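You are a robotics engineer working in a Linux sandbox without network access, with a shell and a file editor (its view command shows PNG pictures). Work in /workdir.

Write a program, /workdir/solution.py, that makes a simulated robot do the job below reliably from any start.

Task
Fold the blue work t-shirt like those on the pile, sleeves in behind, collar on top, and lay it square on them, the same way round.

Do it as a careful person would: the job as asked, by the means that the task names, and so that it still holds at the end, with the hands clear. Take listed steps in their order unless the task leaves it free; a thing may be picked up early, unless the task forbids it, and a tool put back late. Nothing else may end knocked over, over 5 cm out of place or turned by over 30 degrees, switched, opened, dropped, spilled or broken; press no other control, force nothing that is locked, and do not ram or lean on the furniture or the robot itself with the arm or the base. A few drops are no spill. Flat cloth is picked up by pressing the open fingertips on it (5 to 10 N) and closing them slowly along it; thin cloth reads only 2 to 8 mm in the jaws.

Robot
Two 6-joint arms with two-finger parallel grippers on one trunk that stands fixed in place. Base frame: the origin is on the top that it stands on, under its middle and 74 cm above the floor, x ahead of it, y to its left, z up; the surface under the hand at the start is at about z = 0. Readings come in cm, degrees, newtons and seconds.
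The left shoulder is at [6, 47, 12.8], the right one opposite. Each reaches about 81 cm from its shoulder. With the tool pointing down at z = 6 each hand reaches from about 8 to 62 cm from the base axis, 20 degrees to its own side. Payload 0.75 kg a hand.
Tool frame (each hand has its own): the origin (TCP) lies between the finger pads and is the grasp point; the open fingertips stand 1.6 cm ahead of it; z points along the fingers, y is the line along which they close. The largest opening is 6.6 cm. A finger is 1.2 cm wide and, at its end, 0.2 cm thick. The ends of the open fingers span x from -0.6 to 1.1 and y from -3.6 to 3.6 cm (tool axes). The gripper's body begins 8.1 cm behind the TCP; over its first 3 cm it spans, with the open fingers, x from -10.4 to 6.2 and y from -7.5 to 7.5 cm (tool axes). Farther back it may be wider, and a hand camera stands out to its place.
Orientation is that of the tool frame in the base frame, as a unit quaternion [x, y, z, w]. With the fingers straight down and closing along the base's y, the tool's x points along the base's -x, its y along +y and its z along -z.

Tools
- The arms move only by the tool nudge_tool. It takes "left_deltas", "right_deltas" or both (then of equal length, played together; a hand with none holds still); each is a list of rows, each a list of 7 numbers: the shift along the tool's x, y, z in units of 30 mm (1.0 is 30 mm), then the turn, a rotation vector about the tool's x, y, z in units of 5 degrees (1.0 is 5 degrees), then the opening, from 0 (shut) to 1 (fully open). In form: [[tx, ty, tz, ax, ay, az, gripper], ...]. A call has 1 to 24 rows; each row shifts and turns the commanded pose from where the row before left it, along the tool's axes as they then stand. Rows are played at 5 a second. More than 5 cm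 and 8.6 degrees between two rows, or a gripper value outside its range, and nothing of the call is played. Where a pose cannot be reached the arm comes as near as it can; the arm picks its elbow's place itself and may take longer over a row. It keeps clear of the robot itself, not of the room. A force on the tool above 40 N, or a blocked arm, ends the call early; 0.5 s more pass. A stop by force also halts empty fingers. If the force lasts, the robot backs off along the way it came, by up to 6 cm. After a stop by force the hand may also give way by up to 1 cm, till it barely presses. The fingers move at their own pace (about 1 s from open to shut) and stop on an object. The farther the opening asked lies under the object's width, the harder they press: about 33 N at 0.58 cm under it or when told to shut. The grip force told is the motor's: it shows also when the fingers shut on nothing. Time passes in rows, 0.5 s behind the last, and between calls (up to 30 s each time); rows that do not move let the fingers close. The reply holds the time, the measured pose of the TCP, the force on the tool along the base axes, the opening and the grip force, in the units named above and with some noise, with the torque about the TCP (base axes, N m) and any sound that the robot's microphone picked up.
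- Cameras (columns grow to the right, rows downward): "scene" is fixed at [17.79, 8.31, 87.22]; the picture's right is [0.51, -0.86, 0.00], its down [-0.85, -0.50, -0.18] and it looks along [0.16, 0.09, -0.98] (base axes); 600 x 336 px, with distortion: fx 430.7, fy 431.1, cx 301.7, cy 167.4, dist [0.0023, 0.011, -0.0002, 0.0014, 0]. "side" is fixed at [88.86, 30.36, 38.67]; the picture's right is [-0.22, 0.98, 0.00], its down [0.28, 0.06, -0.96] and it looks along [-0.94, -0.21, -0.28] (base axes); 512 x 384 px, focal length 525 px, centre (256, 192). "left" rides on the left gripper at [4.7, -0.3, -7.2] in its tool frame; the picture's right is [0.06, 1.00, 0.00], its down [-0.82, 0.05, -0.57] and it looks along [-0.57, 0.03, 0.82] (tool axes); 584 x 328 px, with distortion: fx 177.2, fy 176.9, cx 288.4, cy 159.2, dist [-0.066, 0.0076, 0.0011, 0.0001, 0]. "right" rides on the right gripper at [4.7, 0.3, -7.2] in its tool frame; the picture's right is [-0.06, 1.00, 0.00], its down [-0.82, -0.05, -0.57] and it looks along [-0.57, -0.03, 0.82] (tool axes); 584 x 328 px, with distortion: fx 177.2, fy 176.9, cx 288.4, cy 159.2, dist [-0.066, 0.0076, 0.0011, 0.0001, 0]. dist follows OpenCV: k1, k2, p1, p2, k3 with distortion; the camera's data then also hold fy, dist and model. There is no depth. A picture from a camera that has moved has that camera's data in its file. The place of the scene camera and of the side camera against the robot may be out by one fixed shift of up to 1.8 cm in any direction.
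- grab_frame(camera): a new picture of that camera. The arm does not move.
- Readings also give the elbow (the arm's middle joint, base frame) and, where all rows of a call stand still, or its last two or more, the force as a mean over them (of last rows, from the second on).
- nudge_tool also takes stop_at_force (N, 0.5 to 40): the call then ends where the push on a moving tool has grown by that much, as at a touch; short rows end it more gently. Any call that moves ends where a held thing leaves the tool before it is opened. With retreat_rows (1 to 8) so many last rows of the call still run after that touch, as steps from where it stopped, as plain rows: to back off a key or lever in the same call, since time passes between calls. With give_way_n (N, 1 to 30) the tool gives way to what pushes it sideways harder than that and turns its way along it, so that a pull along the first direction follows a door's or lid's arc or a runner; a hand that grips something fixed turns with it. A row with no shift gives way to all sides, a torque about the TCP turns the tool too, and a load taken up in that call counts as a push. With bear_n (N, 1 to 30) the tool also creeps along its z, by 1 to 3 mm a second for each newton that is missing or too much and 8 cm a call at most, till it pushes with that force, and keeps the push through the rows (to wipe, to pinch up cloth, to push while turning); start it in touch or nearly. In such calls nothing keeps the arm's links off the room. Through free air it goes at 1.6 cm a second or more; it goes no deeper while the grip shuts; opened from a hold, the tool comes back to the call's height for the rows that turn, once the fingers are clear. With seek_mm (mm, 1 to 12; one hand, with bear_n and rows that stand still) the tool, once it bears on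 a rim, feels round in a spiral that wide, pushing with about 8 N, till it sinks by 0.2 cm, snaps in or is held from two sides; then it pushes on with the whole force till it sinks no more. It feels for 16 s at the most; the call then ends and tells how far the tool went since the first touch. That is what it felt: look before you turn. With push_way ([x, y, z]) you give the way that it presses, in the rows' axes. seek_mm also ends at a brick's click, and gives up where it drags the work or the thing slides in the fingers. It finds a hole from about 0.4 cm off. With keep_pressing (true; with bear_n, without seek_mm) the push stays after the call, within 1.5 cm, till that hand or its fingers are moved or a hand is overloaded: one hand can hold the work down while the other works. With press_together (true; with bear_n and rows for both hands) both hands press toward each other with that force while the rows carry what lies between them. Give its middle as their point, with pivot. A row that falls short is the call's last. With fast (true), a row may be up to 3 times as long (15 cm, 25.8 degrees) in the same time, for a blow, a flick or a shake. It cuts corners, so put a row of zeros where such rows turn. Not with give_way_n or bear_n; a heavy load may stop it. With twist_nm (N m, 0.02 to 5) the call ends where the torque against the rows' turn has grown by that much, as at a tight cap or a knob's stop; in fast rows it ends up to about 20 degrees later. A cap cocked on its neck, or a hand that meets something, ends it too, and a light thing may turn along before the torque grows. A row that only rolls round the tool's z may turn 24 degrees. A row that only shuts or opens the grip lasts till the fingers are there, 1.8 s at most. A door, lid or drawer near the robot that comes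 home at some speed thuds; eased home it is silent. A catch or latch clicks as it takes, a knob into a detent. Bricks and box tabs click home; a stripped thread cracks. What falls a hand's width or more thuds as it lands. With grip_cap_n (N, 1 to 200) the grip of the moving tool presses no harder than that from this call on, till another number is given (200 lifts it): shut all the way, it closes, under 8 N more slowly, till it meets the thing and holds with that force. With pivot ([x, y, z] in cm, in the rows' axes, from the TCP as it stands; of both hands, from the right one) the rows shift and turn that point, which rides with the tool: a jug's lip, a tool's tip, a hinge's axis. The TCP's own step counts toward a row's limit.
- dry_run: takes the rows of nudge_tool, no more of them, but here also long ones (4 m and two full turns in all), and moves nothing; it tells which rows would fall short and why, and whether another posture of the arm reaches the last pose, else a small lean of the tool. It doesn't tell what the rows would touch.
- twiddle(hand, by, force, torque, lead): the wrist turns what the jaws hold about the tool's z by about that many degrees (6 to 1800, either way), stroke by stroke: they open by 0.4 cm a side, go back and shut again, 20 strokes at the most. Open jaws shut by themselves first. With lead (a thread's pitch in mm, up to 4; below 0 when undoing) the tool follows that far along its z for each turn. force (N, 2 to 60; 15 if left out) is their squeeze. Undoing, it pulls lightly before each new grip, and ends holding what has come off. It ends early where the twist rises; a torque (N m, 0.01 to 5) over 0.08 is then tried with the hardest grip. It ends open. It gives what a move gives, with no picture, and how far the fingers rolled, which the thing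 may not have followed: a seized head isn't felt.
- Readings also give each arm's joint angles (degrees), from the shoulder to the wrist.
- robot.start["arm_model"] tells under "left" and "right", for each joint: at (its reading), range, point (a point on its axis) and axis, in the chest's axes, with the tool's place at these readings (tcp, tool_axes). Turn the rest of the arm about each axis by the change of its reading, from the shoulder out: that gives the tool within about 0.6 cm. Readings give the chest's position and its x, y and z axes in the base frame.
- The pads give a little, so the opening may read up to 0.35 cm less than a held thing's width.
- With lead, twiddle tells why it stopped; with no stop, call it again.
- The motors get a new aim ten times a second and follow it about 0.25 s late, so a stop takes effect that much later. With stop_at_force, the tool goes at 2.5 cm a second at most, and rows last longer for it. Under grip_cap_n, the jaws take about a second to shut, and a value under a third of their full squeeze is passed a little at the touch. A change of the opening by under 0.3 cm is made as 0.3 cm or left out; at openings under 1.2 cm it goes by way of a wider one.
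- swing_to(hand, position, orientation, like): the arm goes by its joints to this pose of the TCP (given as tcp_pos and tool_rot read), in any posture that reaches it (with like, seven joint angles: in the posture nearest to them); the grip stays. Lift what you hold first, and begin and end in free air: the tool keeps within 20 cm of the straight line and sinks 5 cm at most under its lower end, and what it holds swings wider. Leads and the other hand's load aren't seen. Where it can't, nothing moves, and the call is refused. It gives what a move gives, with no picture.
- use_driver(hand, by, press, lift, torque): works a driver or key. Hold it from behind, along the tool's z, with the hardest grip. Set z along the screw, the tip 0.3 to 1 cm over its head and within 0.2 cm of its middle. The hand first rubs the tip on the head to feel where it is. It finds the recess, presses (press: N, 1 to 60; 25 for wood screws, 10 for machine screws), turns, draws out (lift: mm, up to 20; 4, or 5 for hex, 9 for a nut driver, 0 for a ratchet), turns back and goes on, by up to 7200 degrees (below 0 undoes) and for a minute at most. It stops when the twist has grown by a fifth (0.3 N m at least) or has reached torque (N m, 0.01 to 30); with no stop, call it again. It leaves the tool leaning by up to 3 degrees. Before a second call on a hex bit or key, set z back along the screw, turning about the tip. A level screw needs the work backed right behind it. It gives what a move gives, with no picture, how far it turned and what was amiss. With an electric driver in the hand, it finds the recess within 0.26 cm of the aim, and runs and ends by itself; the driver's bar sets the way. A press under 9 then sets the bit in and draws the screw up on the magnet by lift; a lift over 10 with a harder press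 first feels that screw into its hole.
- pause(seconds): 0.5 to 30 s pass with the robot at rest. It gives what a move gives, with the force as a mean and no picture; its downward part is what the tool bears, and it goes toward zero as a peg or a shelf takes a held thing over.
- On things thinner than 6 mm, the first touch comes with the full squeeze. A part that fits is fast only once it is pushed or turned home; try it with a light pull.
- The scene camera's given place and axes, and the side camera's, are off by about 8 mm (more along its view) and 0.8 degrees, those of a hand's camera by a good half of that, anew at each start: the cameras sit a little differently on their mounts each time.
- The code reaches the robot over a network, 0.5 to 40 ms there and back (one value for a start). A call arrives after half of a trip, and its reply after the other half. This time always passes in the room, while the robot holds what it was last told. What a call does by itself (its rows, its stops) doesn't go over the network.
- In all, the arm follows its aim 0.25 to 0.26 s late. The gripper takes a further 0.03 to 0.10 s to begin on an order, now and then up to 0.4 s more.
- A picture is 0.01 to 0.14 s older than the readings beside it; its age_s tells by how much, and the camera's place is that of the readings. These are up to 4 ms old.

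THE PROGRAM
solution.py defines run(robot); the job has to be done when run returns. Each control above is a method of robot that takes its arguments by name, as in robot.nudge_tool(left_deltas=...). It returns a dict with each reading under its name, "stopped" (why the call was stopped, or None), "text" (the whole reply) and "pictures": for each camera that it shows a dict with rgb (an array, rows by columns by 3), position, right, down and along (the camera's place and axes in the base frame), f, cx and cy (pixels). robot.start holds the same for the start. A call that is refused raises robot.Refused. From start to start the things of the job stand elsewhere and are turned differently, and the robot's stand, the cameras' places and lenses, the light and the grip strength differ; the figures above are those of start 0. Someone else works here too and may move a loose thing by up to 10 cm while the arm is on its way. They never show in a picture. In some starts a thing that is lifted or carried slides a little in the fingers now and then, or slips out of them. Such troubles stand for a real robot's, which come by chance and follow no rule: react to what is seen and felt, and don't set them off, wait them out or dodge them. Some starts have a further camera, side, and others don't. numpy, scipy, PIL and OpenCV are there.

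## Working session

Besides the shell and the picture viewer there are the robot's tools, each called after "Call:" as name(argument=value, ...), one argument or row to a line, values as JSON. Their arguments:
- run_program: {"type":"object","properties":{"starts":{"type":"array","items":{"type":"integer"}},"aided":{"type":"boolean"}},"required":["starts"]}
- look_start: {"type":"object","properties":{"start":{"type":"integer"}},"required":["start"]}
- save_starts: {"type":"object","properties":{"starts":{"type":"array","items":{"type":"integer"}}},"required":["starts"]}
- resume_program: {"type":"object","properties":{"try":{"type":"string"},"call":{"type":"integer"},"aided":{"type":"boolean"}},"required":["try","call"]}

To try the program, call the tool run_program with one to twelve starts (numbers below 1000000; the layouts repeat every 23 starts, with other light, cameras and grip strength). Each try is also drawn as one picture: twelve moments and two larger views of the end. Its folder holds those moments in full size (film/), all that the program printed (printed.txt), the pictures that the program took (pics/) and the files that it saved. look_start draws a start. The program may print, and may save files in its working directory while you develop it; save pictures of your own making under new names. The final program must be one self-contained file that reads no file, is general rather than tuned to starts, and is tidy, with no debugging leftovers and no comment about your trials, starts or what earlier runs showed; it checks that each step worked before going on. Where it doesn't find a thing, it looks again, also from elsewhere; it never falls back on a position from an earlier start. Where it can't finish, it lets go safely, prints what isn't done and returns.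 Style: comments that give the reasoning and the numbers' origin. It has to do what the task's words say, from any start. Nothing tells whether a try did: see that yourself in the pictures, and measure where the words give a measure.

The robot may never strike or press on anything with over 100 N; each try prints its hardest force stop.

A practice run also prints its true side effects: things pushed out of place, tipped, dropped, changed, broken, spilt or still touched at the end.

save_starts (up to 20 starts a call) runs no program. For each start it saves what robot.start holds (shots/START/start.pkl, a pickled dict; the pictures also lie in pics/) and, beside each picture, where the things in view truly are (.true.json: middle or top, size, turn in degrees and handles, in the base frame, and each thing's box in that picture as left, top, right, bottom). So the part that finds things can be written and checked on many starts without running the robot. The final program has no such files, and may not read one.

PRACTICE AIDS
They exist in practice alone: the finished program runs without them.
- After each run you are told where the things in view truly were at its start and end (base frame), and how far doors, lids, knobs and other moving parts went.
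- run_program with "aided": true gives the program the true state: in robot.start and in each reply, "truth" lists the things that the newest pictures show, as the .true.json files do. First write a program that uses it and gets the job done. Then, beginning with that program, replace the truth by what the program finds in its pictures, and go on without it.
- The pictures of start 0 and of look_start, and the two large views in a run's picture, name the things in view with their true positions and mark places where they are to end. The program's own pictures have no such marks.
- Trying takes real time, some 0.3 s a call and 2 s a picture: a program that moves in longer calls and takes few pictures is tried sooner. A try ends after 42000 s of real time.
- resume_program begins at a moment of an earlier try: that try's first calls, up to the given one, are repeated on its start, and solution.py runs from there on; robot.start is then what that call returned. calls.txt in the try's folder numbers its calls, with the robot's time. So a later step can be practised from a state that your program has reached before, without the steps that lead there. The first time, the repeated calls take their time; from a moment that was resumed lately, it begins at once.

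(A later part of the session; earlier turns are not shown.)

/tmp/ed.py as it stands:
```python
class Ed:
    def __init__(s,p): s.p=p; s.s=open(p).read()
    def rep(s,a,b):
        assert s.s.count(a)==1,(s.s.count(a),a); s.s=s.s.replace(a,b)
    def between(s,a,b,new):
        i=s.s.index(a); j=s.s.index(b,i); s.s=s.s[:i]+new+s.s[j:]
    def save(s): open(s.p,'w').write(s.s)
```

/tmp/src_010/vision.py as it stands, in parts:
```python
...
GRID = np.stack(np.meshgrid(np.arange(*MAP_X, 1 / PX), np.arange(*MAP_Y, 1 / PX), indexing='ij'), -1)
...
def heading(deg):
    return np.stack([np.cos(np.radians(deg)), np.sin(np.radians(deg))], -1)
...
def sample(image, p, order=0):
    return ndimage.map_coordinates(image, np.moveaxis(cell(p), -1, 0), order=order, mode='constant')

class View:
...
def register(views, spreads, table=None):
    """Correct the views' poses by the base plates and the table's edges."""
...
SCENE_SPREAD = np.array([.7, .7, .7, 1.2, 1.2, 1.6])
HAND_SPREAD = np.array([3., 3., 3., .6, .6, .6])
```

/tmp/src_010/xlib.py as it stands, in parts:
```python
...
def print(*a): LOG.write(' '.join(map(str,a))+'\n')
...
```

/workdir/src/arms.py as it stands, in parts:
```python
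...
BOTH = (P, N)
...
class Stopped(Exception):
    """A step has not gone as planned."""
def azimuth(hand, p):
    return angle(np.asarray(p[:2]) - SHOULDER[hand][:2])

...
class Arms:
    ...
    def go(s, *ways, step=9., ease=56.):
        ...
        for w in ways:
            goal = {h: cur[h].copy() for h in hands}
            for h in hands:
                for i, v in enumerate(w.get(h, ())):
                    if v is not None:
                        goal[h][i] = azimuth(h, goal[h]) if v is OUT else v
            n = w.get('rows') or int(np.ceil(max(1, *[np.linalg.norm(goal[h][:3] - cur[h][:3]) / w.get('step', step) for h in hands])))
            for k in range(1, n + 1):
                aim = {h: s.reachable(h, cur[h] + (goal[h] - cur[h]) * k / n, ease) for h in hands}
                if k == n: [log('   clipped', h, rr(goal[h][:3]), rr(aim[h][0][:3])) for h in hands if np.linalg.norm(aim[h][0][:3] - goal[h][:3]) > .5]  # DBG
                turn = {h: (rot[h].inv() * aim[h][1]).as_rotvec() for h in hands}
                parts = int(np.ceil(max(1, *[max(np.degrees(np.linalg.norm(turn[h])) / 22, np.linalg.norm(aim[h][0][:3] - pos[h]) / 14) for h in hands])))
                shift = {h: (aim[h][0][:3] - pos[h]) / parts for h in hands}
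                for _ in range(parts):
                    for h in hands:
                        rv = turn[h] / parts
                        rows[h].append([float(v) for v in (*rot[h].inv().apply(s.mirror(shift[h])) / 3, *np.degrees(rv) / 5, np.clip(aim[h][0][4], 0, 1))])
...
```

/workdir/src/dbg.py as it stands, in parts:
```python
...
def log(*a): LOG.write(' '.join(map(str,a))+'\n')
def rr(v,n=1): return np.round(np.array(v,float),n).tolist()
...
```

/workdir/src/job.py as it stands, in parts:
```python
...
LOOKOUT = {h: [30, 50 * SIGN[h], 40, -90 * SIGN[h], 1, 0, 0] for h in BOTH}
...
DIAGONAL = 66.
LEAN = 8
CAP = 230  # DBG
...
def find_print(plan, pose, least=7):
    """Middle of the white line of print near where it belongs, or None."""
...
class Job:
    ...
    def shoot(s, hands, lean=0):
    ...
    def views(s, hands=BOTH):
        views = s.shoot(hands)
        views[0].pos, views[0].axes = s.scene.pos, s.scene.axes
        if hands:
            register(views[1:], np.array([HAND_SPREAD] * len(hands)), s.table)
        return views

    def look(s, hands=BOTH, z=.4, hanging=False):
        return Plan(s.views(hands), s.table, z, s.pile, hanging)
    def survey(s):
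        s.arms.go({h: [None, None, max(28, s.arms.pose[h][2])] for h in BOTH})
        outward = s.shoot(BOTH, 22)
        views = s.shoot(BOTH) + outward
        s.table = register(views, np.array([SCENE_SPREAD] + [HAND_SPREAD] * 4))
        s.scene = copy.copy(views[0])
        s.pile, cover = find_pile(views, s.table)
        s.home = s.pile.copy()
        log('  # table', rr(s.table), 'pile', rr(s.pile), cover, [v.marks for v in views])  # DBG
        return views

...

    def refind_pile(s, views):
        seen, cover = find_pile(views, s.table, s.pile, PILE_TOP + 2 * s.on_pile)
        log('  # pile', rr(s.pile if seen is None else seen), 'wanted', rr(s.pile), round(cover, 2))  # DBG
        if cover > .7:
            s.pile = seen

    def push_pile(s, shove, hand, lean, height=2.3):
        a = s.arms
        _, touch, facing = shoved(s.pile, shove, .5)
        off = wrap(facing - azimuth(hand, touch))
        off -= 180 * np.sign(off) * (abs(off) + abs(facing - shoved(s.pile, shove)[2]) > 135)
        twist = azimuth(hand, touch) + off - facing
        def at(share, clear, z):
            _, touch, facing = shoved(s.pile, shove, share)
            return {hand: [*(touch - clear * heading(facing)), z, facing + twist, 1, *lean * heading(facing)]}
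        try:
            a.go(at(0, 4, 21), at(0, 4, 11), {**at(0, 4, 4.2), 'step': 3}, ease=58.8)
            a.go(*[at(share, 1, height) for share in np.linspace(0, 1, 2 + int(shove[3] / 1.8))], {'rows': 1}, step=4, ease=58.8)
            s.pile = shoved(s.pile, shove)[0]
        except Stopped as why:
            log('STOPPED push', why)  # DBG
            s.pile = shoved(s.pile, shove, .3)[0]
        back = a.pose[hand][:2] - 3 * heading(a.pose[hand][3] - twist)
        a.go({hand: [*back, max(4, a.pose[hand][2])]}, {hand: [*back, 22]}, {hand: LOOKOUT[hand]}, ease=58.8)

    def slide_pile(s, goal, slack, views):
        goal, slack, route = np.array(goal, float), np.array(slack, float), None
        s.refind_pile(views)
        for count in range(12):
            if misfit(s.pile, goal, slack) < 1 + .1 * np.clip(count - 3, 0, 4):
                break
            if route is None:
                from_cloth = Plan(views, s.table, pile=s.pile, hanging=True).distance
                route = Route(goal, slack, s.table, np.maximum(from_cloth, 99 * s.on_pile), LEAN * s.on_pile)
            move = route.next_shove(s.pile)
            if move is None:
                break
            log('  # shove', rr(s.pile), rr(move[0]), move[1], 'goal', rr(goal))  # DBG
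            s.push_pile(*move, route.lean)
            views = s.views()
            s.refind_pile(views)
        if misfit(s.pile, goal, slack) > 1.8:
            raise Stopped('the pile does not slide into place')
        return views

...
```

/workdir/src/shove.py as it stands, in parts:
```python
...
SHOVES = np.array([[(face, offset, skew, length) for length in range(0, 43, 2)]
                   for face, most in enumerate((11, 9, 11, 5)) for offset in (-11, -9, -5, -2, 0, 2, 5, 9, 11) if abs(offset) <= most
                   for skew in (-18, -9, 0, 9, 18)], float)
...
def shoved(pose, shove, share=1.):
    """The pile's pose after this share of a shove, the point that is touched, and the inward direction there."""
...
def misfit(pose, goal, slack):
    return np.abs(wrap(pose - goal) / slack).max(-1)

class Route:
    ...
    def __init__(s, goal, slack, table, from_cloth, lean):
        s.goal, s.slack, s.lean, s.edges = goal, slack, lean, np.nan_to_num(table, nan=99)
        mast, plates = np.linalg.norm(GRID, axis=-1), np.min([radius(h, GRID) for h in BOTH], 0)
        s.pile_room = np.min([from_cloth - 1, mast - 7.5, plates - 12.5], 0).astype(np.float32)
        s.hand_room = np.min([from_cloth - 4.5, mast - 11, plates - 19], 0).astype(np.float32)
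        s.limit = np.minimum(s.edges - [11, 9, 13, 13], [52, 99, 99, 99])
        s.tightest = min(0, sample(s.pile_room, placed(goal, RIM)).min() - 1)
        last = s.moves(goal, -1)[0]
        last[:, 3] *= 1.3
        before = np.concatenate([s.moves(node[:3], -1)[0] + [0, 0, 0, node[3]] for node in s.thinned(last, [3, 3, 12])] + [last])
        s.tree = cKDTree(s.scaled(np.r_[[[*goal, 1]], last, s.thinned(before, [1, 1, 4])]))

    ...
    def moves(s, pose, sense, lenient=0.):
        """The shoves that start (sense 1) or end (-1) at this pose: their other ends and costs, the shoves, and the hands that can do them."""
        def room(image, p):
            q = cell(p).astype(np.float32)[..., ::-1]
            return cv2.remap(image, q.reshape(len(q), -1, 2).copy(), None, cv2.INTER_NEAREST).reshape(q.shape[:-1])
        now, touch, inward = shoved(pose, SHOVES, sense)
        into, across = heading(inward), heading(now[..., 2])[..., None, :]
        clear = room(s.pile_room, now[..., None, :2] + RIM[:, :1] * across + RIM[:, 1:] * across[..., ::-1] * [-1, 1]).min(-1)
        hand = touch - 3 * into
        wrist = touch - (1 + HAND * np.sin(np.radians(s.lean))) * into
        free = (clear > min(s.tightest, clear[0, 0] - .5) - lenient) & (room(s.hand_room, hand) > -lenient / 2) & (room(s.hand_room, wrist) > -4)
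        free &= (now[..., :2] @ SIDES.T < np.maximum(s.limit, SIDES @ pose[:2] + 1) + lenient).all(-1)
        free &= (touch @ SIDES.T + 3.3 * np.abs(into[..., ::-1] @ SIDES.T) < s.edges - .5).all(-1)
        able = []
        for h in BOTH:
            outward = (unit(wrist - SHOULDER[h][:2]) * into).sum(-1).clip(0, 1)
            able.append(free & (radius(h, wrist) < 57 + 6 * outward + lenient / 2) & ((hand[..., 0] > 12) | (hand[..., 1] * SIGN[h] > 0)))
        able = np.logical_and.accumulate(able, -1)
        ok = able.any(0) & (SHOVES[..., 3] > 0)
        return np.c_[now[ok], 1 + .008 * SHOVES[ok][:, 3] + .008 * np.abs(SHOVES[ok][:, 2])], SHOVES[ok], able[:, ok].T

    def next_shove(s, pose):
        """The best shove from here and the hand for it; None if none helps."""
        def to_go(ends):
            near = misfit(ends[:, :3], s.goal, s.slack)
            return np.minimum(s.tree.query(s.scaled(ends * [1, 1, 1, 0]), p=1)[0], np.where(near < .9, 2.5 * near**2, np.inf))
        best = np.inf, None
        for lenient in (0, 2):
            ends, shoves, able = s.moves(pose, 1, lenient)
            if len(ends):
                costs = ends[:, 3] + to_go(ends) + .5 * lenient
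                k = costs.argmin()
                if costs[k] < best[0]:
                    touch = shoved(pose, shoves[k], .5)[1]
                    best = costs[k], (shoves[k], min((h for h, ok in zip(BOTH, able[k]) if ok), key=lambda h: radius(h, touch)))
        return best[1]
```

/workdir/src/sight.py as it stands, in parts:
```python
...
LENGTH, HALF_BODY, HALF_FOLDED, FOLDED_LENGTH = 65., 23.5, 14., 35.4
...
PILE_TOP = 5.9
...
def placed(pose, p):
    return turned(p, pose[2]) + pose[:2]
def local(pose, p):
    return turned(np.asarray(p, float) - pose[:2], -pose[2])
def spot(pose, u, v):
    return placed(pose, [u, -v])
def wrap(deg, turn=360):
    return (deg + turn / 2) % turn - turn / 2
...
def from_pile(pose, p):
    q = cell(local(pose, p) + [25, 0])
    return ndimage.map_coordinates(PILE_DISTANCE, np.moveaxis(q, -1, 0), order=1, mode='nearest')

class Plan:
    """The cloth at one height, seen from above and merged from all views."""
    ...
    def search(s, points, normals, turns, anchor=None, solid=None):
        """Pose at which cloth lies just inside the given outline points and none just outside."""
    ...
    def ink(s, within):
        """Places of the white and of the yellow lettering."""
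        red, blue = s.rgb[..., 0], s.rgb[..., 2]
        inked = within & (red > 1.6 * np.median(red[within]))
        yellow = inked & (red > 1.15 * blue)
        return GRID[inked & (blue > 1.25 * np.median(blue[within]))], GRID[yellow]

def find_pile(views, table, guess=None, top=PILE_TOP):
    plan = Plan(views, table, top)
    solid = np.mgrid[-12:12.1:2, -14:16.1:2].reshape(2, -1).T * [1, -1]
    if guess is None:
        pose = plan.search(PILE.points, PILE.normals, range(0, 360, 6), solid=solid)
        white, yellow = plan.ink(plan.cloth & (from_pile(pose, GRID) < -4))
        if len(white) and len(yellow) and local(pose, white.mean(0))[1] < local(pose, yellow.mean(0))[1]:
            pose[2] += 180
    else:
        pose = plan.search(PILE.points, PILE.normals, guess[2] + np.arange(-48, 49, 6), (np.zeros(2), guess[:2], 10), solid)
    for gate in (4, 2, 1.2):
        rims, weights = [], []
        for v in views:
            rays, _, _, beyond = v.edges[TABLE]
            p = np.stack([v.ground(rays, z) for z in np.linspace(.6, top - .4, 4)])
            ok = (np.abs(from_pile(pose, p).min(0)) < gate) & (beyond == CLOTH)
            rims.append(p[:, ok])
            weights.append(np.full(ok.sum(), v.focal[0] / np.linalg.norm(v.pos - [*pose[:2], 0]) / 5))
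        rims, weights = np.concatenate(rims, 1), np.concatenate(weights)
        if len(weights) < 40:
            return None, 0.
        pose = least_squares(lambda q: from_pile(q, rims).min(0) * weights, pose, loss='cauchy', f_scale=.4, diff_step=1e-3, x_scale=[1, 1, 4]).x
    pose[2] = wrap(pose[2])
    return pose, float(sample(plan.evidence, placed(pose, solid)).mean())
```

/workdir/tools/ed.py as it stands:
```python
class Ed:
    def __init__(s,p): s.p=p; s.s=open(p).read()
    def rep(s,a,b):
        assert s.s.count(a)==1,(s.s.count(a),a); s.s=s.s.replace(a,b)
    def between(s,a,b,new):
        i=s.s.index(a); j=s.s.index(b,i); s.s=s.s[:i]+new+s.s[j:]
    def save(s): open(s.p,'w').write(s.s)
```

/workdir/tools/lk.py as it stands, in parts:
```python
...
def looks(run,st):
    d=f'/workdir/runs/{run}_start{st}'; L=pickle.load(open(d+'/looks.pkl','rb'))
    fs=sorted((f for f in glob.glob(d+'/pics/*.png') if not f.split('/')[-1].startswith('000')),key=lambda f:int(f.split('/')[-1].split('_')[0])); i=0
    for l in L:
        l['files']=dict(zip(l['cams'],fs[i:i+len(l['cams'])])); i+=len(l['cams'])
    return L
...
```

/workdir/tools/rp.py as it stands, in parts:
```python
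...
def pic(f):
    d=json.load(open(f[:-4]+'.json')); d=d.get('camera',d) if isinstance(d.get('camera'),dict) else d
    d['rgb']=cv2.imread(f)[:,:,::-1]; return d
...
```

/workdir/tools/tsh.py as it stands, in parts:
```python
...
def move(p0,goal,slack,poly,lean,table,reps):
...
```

View /workdir/runs/021_start4/film.png

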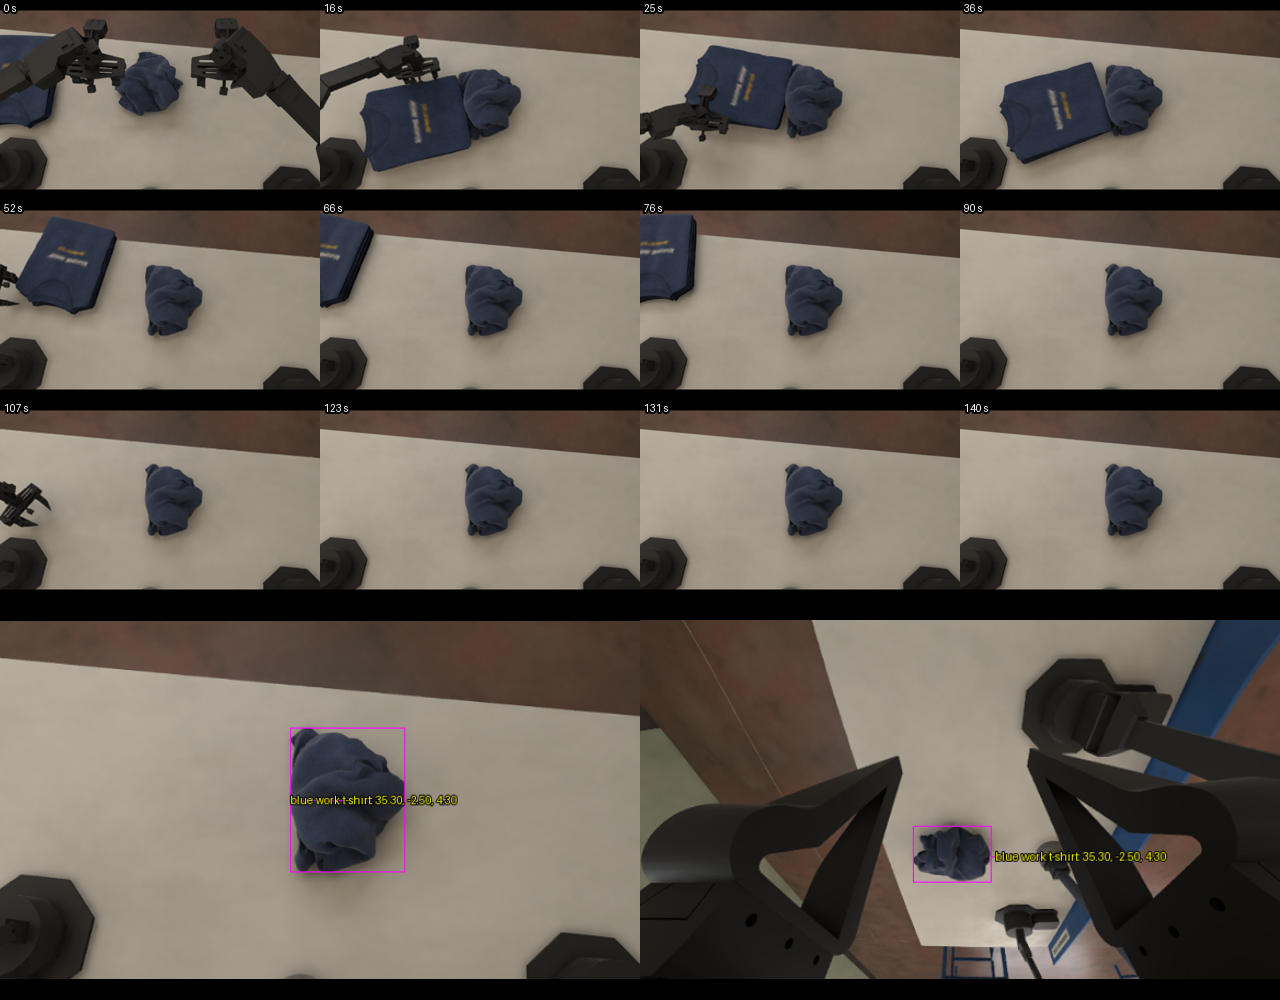

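```bash
cd /workdir; python tools/ps.py 021 8 21 2 3 9 14 | cut -c1-150; python - <<'EOF'
import re,numpy as np,glob
R=[]
for st in (1,2,3,5,7,8,9,12,14,15,4,21):
    sl=None
    for l in open(f'/workdir/runs/021_start{st}/log.txt'):
        if '# slabs' in l: side=int(l.split()[2]); sl=eval(l.split(None,3)[3])
        if '# pile' in l and sl:
            m=re.search(r'pile (\[.*?\]) wanted (\[.*?\]) (.*)',l); p=np.array(eval(m[1])); t=np.array(sl,float); 
            if t[:,2].min()<0 or float(m[3])<0: continue
            c=t[:,:2].mean(0)*[1,side]; ya=t[-1,3]*side
            R.append((st,*p,*(p[:2]-c),(p[2]-ya+90)%180-90,float(m[3]))); sl=None
R=np.array(R); print(len(R),'rms',np.sqrt((R[:,4:7]**2).mean(0)).round(2))
print(R[(np.hypot(R[:,4],R[:,5])>1.5)|(np.abs(R[:,6])>4)].round(1))
EOF
```

```text
-- 8
# table [54.7, nan, 65.0, nan] pile [28.3, 15.8, 82.7]
[28.3,15.8,82.7][3,2,18,8]P err [-0.4,-0.9,-1.3] 0.99  | 0 -0.2,0.4,-0.2 -2,1,-1
[35.8,15.1,61.9][0,-5,9,34]P err [1.6,0.5,-2.7] 0.93 sh1.1/1 | 0 -0.2,-0.4,-0.5 12,-6,-3
VARIANT 22 2.3
[39.9,49.2,88.9][2,2,18,32]P err [-2.7,5.6,-1.0] 1.0  | 0 -0,0.7,-0.1 -9,5,0
[29.1,25.6,23.1][0,9,-9,8]P err [0.6,-0.4,-1.3] 1.0  | 0 -0,0.5,0.2 -8,4,2
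LOADED
[37.6,26,4.6][0,-11,0,4]P err [0.4,0.3,-1.2] 0.94  | 22 -0,0.5,-0.3 -5,9,2
[41.9,27.2,17.5][2,-9,-9,18]P err [1.9,-1.3,-4.3] 1.0  | 22 0,0.4,0.1 9,-0,-2
[30.8,14.8,77.6][0,5,18,8]P err [1.7,0.5,-1.9] 1.0  | 22 0.3,0.5,-0.6 2,-14,-4
[33.4,23.2,52.2][2,-9,-9,8]P err [1.3,0.0,-1.5] 1.0  | 22 0.4,0.4,-0 9,0,-4
HOME
[30.4,16.5,79.4][0,5,-9,20]P err [0.7,0.5,-2.9] 0.92 sh0.4/-1 | 0 0.2,-0.1,-0.5 7,-9,-3
[40.6,34.5,59][0,-11,18,14]P err [0.7,0.3,-2.9] 0.88 sh0.8/1 | 0 0,-0.7,-0.6 12,-6,-0
[41.2,48.7,83.5][2,2,9,32]P err [-0.8,1.6,-2.2] 1.0  | 0 0.3,0.7,-0 -5,3,2
[30.1,20.8,38][0,9,9,10]P err [0.7,-0.6,-1.6] 1.0  | 0 0.1,0.3,-0.3 1,-2,0
LOADED
[39.4,25,0.7][1,5,-18,10]P err [-2.3,1.2,-0.4] 1.0 sh1.1/-2 | 22 0.4,0.2,-0.9 11,-14,-0
[39.9,35.8,3.3][3,0,-18,12]P err [-0.3,-0.2,-3.4] 0.99  | 22 0.4,0.1,-0.3 9,3,-3
[38.8,23.7,21.9][2,-9,-18,14]P err [2.5,-2.0,-8.4] 1.0  | 22 0.5,0.3,-0.1 9,-0,-3
HOME
-- 21
# table [59.2, nan, nan, 59.4] pile [35.5, 62.4, 98.0] 0.9903846383094788 [(7, 1
VARIANT 22 2.3
[35.5,62.4,98][2,-9,0,6]P err [0.8,0.3,0.5] 0.85 sh1.6/3 | 0 0.1,-0.2,-0.4 6,9,-3
[38.1,56.9,115.9][2,5,9,40]P err [-1.7,3.0,-3.8] 1.0  | 0 0.4,0.6,0.2 -1,2,0
[29.4,24.8,19.9][0,5,0,8]P err [-1.0,-1.7,-6.9] 1.0  | 0 -0.3,0.2,0 -2,1,-3
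LOADED
[36.2,24.9,0.1][1,0,-9,36]P err [1.4,0.5,-7.6] 0.87 sh1.1/-1 | 22 0.1,-0.8,-0.2 13,-6,-0
[32.8,60.6,25.9][1,-9,-9,6]P err [-0.1,0.1,-2.3] 0.77 sh0.4/0 | 22 0.3,-0.7,0.2 -14,-4,4
[29.8,65.9,46.4][0,-11,-9,10]P err [0.3,0.0,-6.9] 0.37  | 22 -0.2,-0.3,-0.1 -10,-1,1
[34.9,74.2,88.5][2,-2,0,12]P err [0.7,0.6,-0.9] 0.65 sh0.8/-1 | 22 -0.6,1,-0.3 7,19,4
HOME
[35.4,62.3,96.2][2,-11,18,8]P err [1.1,0.7,1.1] 0.84 sh1.6/1 | 0 -0.1,-0,-0.3 6,9,-2
[40.8,56.2,113][2,9,0,4]P err [-0.6,0.4,1.2] 0.92 sh1.0/1 | 0 -0.3,0.5,0.3 -11,-3,6
[41.3,52.8,102.6][2,5,18,32]P err [-0.9,1.7,-4.7] 1.0  | 0 0.5,0.9,-0.2 15,-5,2
[32.3,27.2,3.7][0,2,-9,4]P err [-0.4,-0.3,-4.1] 1.0  | 0 -0.2,0.4,-0.1 -7,6,2
LOADED
[35.9,26.6,-0.1][1,0,-9,34]P err [2.7,0.8,-7.0] 0.84 sh1.4/-1 | 22 0.1,-0.8,-0.2 13,-6,1
[34.7,60.7,24.4][3,-2,-9,16]P err [-0.8,1.9,-7.2] 0.96 sh0.9/-1 | 22 -0,0.9,0.1 -0,13,5
[41.3,48.6,42.2][0,-5,-9,8]P err [-0.5,-0.6,-0.7] 0.8 sh0.6/-1 | 22 -0.3,-0.1,-0.1 -11,4,2
[46.7,53.4,60][2,-9,-9,10]P err [1.5,0.1,0.1] 0.9 sh1.4/-1 | 22 0.2,0.7,-0.2 9,11,1
[44.7,44.4,95.8][0,-5,18,20]P err [3.8,-0.6,-6.7] 0.67 sh1.2/-1 | 22 0.1,-0.7,-0.5 14,-5,-1
HOME
-- 2
# table [73.8, 4.7, nan, 64.9] pile [29.7, -15.1, -106.2]
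[29.7,15.1,-73.8][1,2,9,10]P err [-0.1,-1.5,-1.4] 1.0  | 0 -0,-0.1,-0.4 3,-10,-1
[39.1,16.6,-90.8][2,0,0,32]P err [1.0,0.1,0.1] 1.0 sh0.3/3 | 0 0.1,-0.2,-0.5 11,-7,-2
VARIANT 8 2.3
[40.5,48.7,-90.7][0,-9,0,16]P err [0.5,1.6,0.3] 1.0 sh2.0/0 | 0 -0.4,0.4,0.1 -8,4,1
[46.9,35.9,-44.1][3,-2,-18,16]P err [0.9,-0.8,-0.9] 1.0  | 0 0.1,0.4,-0.1 12,1,-2
LOADED
[37.2,23.5,-5.9][1,9,-9,12]P err [0.0,-0.2,-0.5] 1.0 sh1.5/-1 | 8 -0.1,0.1,-0.5 6,-11,-3
[42.6,34,-29.7][3,0,18,24]P err [-0.7,-0.5,1.4] 1.0  | 8 0,0.6,0.1 -0,1,3
HOME
[28.9,14,-72.2][2,-5,-9,2]P err [-0.7,0.4,-0.8] 1.0  | 0 -0.7,-0.8,-0.5 11,-20,4
[27.8,16.3,-68.4][1,-9,18,30]P err [1.3,-0.8,-6.3] 1.0 sh0.8/-2 | 0 -0.3,-0.1,-0.5 7,-7,-3
[46.8,39.4,-46.9][2,9,18,10]P err [0.8,0.2,-0.3] 1.0 sh0.1/2 | 0 0.1,-0.1,-0.1 9,-6,-2
[41.2,47.1,-88.9][0,-11,0,12]P err [0.3,1.2,1.2] 1.0 sh1.6/-2 | 0 -0.3,0.2,0.1 -8,3,3
[46,37.4,-45.2][3,-5,-18,14]P err [-1.4,-1.2,-7.2] 1.0  | 0 0.1,0.2,-0 11,1,-2
LOADED
[35.9,25.8,-5.3][1,2,-9,16]P err [0.4,0.1,-2.7] 1.0 sh0.8/-2 | 8 -0.1,-0.1,-0.5 11,-11,-4
[39.6,41.5,-3.3][3,2,18,30]P err [-0.8,0.3,1.2] 1.0  | 8 0,0.5,0.2 -14,10,1
HOME
-- 3
# table [nan, 4.9, 84.9, 75.1] pile [30.9, -23.0, -101.0]
[30.9,23,-79][1,2,0,14]P err [-1.3,-0.9,-3.2] 1.0  | 0 -0.3,0.2,-0.1 -8,7,-0
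[43.5,23.7,-91.2][2,-2,9,30]P err [1.6,0.0,-1.1] 0.82 sh0.8/2 | 0 0.1,-0.3,-0.3 13,-5,-4
VARIANT 8 2.0
[41.6,53.5,-94.7][0,-11,0,14]P err [1.2,2.0,3.2] 1.0 sh2.1/-2 | 0 -0.2,0.3,0 -10,3,2
[47.5,42.7,-41.9][3,-5,0,22]P err [-3.0,-0.9,-13.3] 1.0  | 0 0.2,0.3,-0.1 12,-1,-3
[35.6,22.1,-19.8][1,-9,-9,4]P err [0.2,0.7,-1.4] 1.0  | 0 -0,0.3,-0.8 -6,6,-3
LOADED
[37.2,26.5,-6.1][1,5,-18,24]P err [-1.2,-1.8,-2.4] 0.98 sh1.3/-3 | 8 -0,-0.5,-0.2 10,-10,-1
[44.4,47.2,-1.3][3,5,9,30]P err [0.7,0.8,3.1] 1.0  | 8 1.4,2,-0.3 18,-2,2
HOME
[31.1,23.9,-73.7][1,-5,9,20]P err [0.4,-1.4,-6.3] 1.0  | 0 -0.3,-0.1,-0.1 -10,8,0
[48.5,33.1,-66.7][2,0,9,24]P err [1.5,0.3,-0.7] 0.84 sh0.4/2 | 0 0.2,-0.4,-0.3 13,-4,-4
[40.3,55.3,-84.6][0,-9,9,16]P err [0.5,0.7,2.5] 1.0 sh1.6/-1 | 0 -0.3,0,0 -10,2,0
[49,42.6,-47.8][3,-2,-18,22]P err [1.9,-0.8,2.3] 1.0  | 0 0.2,0,-0.1 10,1,-2
LOADED
[37.6,25.3,8.3][1,2,-9,22]P err [0.9,-0.8,-3.3] 0.98 sh1.3/0 | 8 -0.2,-0.6,-0.3 10,-11,-2
[37.5,46.5,11.4][3,5,18,26]P err [-0.6,-0.4,4.0] 1.0  | 8 -0.1,0.2,-0 -12,6,1
HOME
-- 9
# table [59.2, 28.6, 69.7, nan] pile [29.4, 21.1, 72.4]
[29.4,21.1,72.4][0,0,-9,32]P err [1.2,1.2,-1.1] 0.79 sh0.6/1 | 0 0.1,-0.3,-0.3 12,-5,-4
VARIANT 0 2.3
[38.9,53,94.2][2,2,18,32]P err [-2.8,4.4,-4.0] 0.97 sh1.5/-2 | 0 0.4,0.5,-0 -8,5,0
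[30.7,27.5,25.4][0,-2,9,12]P err [0.5,-0.6,-1.8] 0.98 sh0.7/-3 | 0 0.1,-0.1,-0 -7,4,1
[41.2,33.6,22.6][1,-2,18,10]P err [1.3,1.4,-0.5] 0.96 sh0.5/-4 | 0 0.2,-0.3,-0.7 12,-10,-2
[36.8,43.3,9.9][3,2,0,18]P err [-0.4,-1.5,0.9] 1.0  | 0 0.1,0.3,0.1 -9,4,2
LOADED
[37.8,23.9,-0.9][2,-11,-9,10]P err [0.0,-1.5,-2.9] 0.94  | 0 0.3,0.1,-0.1 10,-2,-3
[28.2,20.5,38.4][0,-9,0,6]P err [0.2,1.3,-0.1] 0.96  | 0 0,0,-0.3 -7,8,1
[32.5,26.2,55.7][2,-9,0,6]P err [1.0,0.5,0.9] 0.99  | 0 0.6,0.1,-0.1 8,0,-1
HOME
[30.9,21.3,74][0,5,-18,14]P err [0.5,0.4,-1.3] 0.97 sh1.6/2 | 0 0.1,-0.1,-0.6 7,-8,-3
[39.3,33.2,71.1][0,-5,9,20]P err [0.3,1.0,-0.5] 0.72 sh1.9/1 | 0 0.1,-0.5,-0.6 12,-4,-3
[40,54.1,88.1][2,2,9,36]P err [-0.4,-0.1,-3.9] 1.0  | 0 0.2,0.4,-0.5 -3,3,-3
[29.2,20.6,35.6][0,9,9,10]P err [-0.5,0.2,-3.2] 0.99  | 0 -0.1,-0,0.1 -6,4,2
LOADED
[37.5,25.2,-3.4][0,-9,9,4]P err [-0.2,-0.4,-1.3] 0.99  | 0 -0.1,0.1,-0.1 -5,5,2
[41.3,25.5,3.9][2,-11,-18,14]P err [3.2,-1.2,-2.8] 0.98  | 0 0.5,-0,-0.3 9,-2,-2
[32.1,19.9,68][1,-9,0,2]P err [-1.2,-0.2,-1.7] 0.97  | 0 0.3,-0.5,-0.6 18,-9,1
HOME
-- 14
# table [nan, 4.8, nan, 64.5] pile [28.2, -18.0, -93.5]
[28.2,18,-86.5][1,5,0,10]P err [0.2,1.4,5.8] 1.0  | 0 -0,0.2,-0.1 -7,7,1
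[38.3,18.6,-96.8][2,0,0,28]P err [-1.3,0.0,7.2] 1.0 sh0.2/2 | 0 -0,-0.2,-0.5 11,-7,-4
VARIANT 8 2.0
[40.4,46.4,-89.6][2,-5,-18,2]P err [-0.8,0.4,1.8] 1.0 sh0.4/2 | 0 -0,-0.2,0.2 -12,3,2
[40.1,48.8,-81.9][0,-9,0,14]P err [0.6,2.2,5.2] 1.0 sh2.1/-3 | 0 -0.1,0.4,0.1 -8,4,1
[47.2,38.9,-36.2][3,0,-18,18]P err [2.0,-1.2,3.7] 1.0  | 0 0.2,0.4,-0.2 12,1,-3
LOADED
[38.3,23.7,0.4][1,0,0,16]P err [-0.6,-0.5,2.9] 1.0 sh1.4/-5 | 8 -0.3,-0.8,-0.2 10,-15,0
[37.6,39.2,3.3][3,5,18,26]P err [-0.7,-2.3,9.7] 1.0  | 8 0.2,0.4,0 -13,9,0
[27.9,15.1,-74.4][2,11,0,2]N err [0.4,-0.3,1.7] 1.0  | 8 0.5,-0.5,-0.2 -4,-15,2
HOME
[27.9,16.8,-79.8][1,0,9,12]P err [0.0,0.8,3.4] 1.0  | 0 -0,0.1,-0.5 3,-10,-3
[39.6,20.4,-87.5][2,0,0,26]P err [-0.5,0.3,5.1] 1.0 sh0.6/-1 | 0 -0.1,-0.1,-0.5 12,-7,-4
[38,46.7,-82.4][2,5,0,2]P err [-0.2,0.3,0.4] 1.0 sh0.3/-2 | 0 0.1,-0.3,-0.2 10,-6,-1
[37.6,49,-85.2][0,-11,18,16]P err [0.2,1.3,4.9] 1.0 sh1.1/-4 | 0 -0.3,0.4,-0.1 -8,3,-0
[47.7,38,-49][3,-5,-18,16]P err [0.3,-0.6,-1.1] 1.0  | 0 0.2,0.2,-0.1 10,2,-3
LOADED
[38,25.6,3.7][1,9,0,8]P err [0.2,0.1,3.0] 1.0 sh1.1/-6 | 8 -0.1,-0.4,-0.2 5,-14,1
[39.3,33.6,-16.5][3,5,18,20]P err [-0.7,-1.2,7.4] 1.0  | 8 0.3,0.3,0.1 -14,10,-1
HOME
132 rms [0.52 4.04 2.72]
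[[  3.   30.9  23.  -79.   -0.1  46.1  22.    1. ]
 [  3.   44.4  47.2  -1.3  -0.7  -1.7  -3.3   1. ]
 [  9.   37.5  25.2  -3.4  -0.6   2.    0.6   1. ]
 [ 14.   38.3  23.7   0.4  -0.7  -0.4  -4.6   1. ]
 [ 14.   37.6  39.2   3.3  -0.3  -1.   -4.7   1. ]
 [ 14.   38.   25.6   3.7  -0.6  -0.9  -6.3   1. ]
 [ 14.   39.3  33.6 -16.5  -0.2  -0.7  -5.5   1. ]
 [ 15.   38.8  24.3  -3.4  -0.7  -0.1   6.6   1. ]]
```

```bash
cd /workdir; python - <<'EOF'
import sys; sys.path.insert(0,'tools')
from ed import Ed
e=Ed('src/shove.py')
e.rep("enumerate((11, 9, 11, 5))","enumerate((11, 9, 11, 2))")
e.rep("s.limit = np.minimum(s.edges - [11, 9, 13, 13], [52, 99, 99, 99])","s.limit = np.minimum(s.edges - [13, 9, 14, 14], [50, 99, max(57, goal[1] + 3), 99])")
e.rep("(room(s.hand_room, wrist) > -4)","(room(s.hand_room, wrist) > -1.5)")
e.rep("""        return np.c_[now[ok], 1 + .008 * SHOVES[ok][:, 3] + .008 * np.abs(SHOVES[ok][:, 2])], SHOVES[ok], able[:, ok].T""",
"""        _, _, skew, length = SHOVES[ok].T
        return np.c_[now[ok], 1 + .008 * length + .0006 * np.abs(skew) * (length + 10)], SHOVES[ok], able[:, ok].T""")
e.rep("def next_shove(s, pose):","def next_shove(s, pose, barred=()):")
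e.rep("costs = ends[:, 3] + to_go(ends) + .5 * lenient","costs = ends[:, 3] + to_go(ends) + .5 * lenient + 9 * np.isin(shoves[:, 0], barred)")
e.save()
e=Ed('src/sight.py')
e.rep("            return None, 0.\n","            return None\n")
e.rep("    return pose, float(sample(plan.evidence, placed(pose, solid)).mean())","""    inside = sample(plan.evidence, placed(pose, solid))
    return pose if (inside > 0).mean() > .25 and (inside < 0).mean() < .1 else None""")
e.save()
e=Ed('src/arms.py')
e.rep("cur[h]) * k / n, ease) for h in hands}","cur[h]) * k / n, w.get('ease', ease)) for h in hands}")
e.save()
e=Ed('src/job.py')
e.rep("LEAN = 8","LEAN = 14")
e.between("        s.pile, cover = find_pile(views, s.table)","        return views\n\n    def far_edge","""        s.pile = find_pile(views, s.table)
        if s.pile is None:
            raise Stopped('the pile is not to be seen')
        s.home = s.pile.copy()
        log('  # table', rr(s.table), 'pile', rr(s.pile), 1.0, [v.marks for v in views])  # DBG
""")
e.between("    def refind_pile(","    def slide_pile(",'''    def refind_pile(s, views):
        top = PILE_TOP + 2 * s.on_pile
        seen = find_pile(views, s.table, s.pile, top)
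        if seen is None:
            outward = s.shoot(BOTH, 22)
            register(outward, np.array([HAND_SPREAD] * 2), s.table)
            seen = find_pile(views + outward, s.table, s.pile, top)
        if seen is None:
            raise Stopped('the pile is not to be seen')
        log('  # pile', rr(seen), 'wanted', rr(s.pile), 1)  # DBG
        s.pile = seen

    def push_pile(s, shove, hand, lean):
        """One shove; tells whether it ran to its end."""
        a, start, done = s.arms, s.pile, False
        _, touch, facing = shoved(start, shove, .5)
        off = wrap(facing - azimuth(hand, touch))
        off -= 180 * np.sign(off) * (abs(off) + abs(facing - shoved(start, shove)[2]) > 135)
        twist = azimuth(hand, touch) + off - facing
        def at(share, clear, z=2.3 - lean / 70, **how):
            _, touch, facing = shoved(start, shove, share)
            return {hand: [*(touch - clear * heading(facing)), z, facing + twist, 1, *lean * heading(facing)], **how}
        path = 20 * np.linalg.norm(shoved(start, shove, .05)[1] - shoved(start, shove, 0)[1])
        marks = [m for m in (1, 2.4) if m < path - .5] + list(np.linspace(min(4.2, path), path, 1 + int(path / 2.2)))
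        try:
            a.go(at(0, 4, 21, ease=56), at(0, 4, 11, ease=57), at(0, 4, 4.2, step=3), ease=58.8)
            s.pile = shoved(start, shove, .3)[0]
            a.go(at(0, 3), at(0, 1, rows=2), *[at(m / path, 1) for m in marks], {'rows': 1}, ease=58.8)
            s.pile, done = shoved(start, shove)[0], True
        except Stopped as why:
            log('STOPPED push', why)  # DBG
        back, z = a.pose[hand][:2] - 3 * heading(a.pose[hand][3] - twist), max(4, a.pose[hand][2])
        a.go({hand: [*back, z], 'ease': 58.8}, {hand: [*back, max(22, z)], 'step': 7}, {hand: LOOKOUT[hand]})
        return done

''')
e.rep("goal, slack, route = np.array(goal, float), np.array(slack, float), None","goal, slack, route, barred = np.array(goal, float), np.array(slack, float), None, []")
e.rep("move = route.next_shove(s.pile)","move = route.next_shove(s.pile, barred)")
e.rep("            s.push_pile(*move, route.lean)\n","            barred = [] if s.push_pile(*move, route.lean) else barred + [move[0][0]]\n")
e.save()
EOF
cat > tools/t_ink.py <<'EOF'
import sys,os; sys.path[:0]=['/workdir/tools','/workdir/src']; os.makedirs('/tmp/mock_start1',exist_ok=True); os.chdir('/tmp/mock_start1')
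from rp import pic,looks
from job import *
def scene_of(L):
    vs=[View(pic(L[1]['files'][c]),1) for c in L[1]['cams']]+[View(pic(L[0]['files'][c]),1) for c in L[0]['cams']]
    t=register(vs,np.array([SCENE_SPREAD]+[HAND_SPREAD]*4)); return vs[0],t
def views_at(L,k,sc):
    l=L[k]; V=[View(pic(f),l['side']) for c,f in l['files'].items() if c!='side']
    V[0].pos,V[0].axes=sc.pos*[1,l['side'],1],sc.axes*[1,l['side'],1]
    if len(V)>1: register(V[1:],np.array([HAND_SPREAD]*(len(V)-1)),l['table'])
    return V
if __name__=='__main__':
  for st in (1,2,3,5,7,8,9,12,14,15,21):
    L=looks('021',st); sc,tb=scene_of(L)
    for k,l in enumerate(L):
        if k<2 or l['pile'] is None or misfit(l['pile'],np.array([37,25.5,0]),np.array([2.5,3.5,10]))>.8 or 'slab2' not in l['truth']: continue
        V=views_at(L,k,sc); p=find_pile(V,l['table'],l['pile']); t=l['truth']['slab2']
        T=np.array([t['centre'][0],t['centre'][1]*l['side'],wrap(t['yaw']*l['side'],180)])
        neck=np.r_[spot(p,0,-FOLDED_LENGTH/2),p[2]]; out=[]
        for vs in (V,V[:1]):
            plan=Plan(vs,l['table'],PILE_TOP); ink=find_print(plan,neck)
            w=plan.ink(plan.cloth&(from_pile(p,GRID)<-3))[0]; q=local(T,w); 
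            out+=[rr(local(T,ink)) if ink is not None else None, round(np.degrees(np.polyfit(q[:,0],q[:,1],1)[0]),1) if len(q)>9 else None]
        print(st,k,'sil',rr(local(T,p[:2])),round(p[2]-T[2],1),'ink',*out)
EOF
python tools/t_ink.py
```

```text
1 4 sil [-0.2, -0.1] 1.0 ink [-0.7, -0.7] 0.4 [-0.6, -0.9] 0.3
1 12 sil [-0.1, 0.3] 0.9 ink [-0.7, -0.7] 1.1 [-0.7, -1.0] 0.8
2 5 sil [-0.8, -0.0] -0.9 ink [0.1, -0.8] -0.2 [0.0, -1.0] -0.1
2 12 sil [-0.8, -0.2] -2.3 ink [0.1, -0.8] -0.9 [-0.0, -1.1] -0.7
3 6 sil [-0.4, -0.5] -3.1 ink [0.3, -1.0] -0.9 [0.3, -1.2] -0.4
3 12 sil [-0.5, 0.1] -1.7 ink [0.2, -0.9] -0.8 [0.1, -1.1] -0.6
5 5 sil [-0.1, -0.4] 2.4 ink [-0.8, -1.1] 0.4 [-0.7, -1.2] 0.2
5 13 sil [-0.5, -0.3] 1.9 ink [-0.9, -1.1] 0.2 [-0.8, -1.2] 0.3
7 5 sil [-0.4, -0.6] 1.1 ink [-0.9, -0.9] 0.2 [-1.0, -1.1] 0.0
7 23 sil [-0.4, -0.7] 0.8 ink [-1.0, -1.0] 0.0 [-1.0, -1.1] -0.1
8 5 sil [-0.1, 0.2] 2.6 ink [-0.7, -0.8] 0.9 [-0.7, -1.0] 1.0
8 13 sil [-0.2, 0.1] 1.7 ink [-0.7, -0.8] 0.4 [-0.8, -1.0] 0.2
9 6 sil [-0.9, -0.9] 2.2 ink [-0.8, -0.6] 0.1 None None
9 13 sil [-0.7, 1.9] 0.6 ink [-0.8, -0.7] -0.6 None 10.4
12 6 sil [-0.7, -0.4] -1.8 ink [0.3, -0.9] -0.3 [0.4, -1.2] -0.3
12 7 sil [-0.6, -0.2] -1.7 ink [0.3, -0.9] -0.4 [0.2, -1.1] -0.1
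12 16 sil [-0.8, -0.2] -1.7 ink [0.2, -0.8] -1.2 [0.3, -1.1] -1.0
12 17 sil [-1.0, -0.1] -1.3 ink [0.2, -0.8] -0.6 [0.2, -1.1] -0.4
14 6 sil [-0.7, -0.3] -4.6 ink [0.2, -1.0] -0.6 [0.3, -1.2] -0.6
14 14 sil [-0.6, -0.0] -6.3 ink [0.1, -0.8] -1.4 [0.2, -1.1] -1.2
15 6 sil [-0.7, -0.2] 6.6 ink [-1.1, -0.6] 1.2 [-1.1, -0.8] 1.2
15 13 sil [-0.5, -0.2] 1.3 ink [-1.0, -0.5] 0.8 [-1.0, -0.7] 0.6
15 14 sil [-0.5, -0.2] 1.4 ink [-1.0, -0.5] 0.8 [-1.0, -0.7] 0.5
21 4 sil [-0.7, 0.3] 0.1 ink [-0.9, -0.3] 0.1 [-0.9, -0.5] 0.4
21 12 sil [-0.6, 0.3] -0.1 ink [-0.9, -0.4] 0.5 [-1.0, -0.4] 0.5
```

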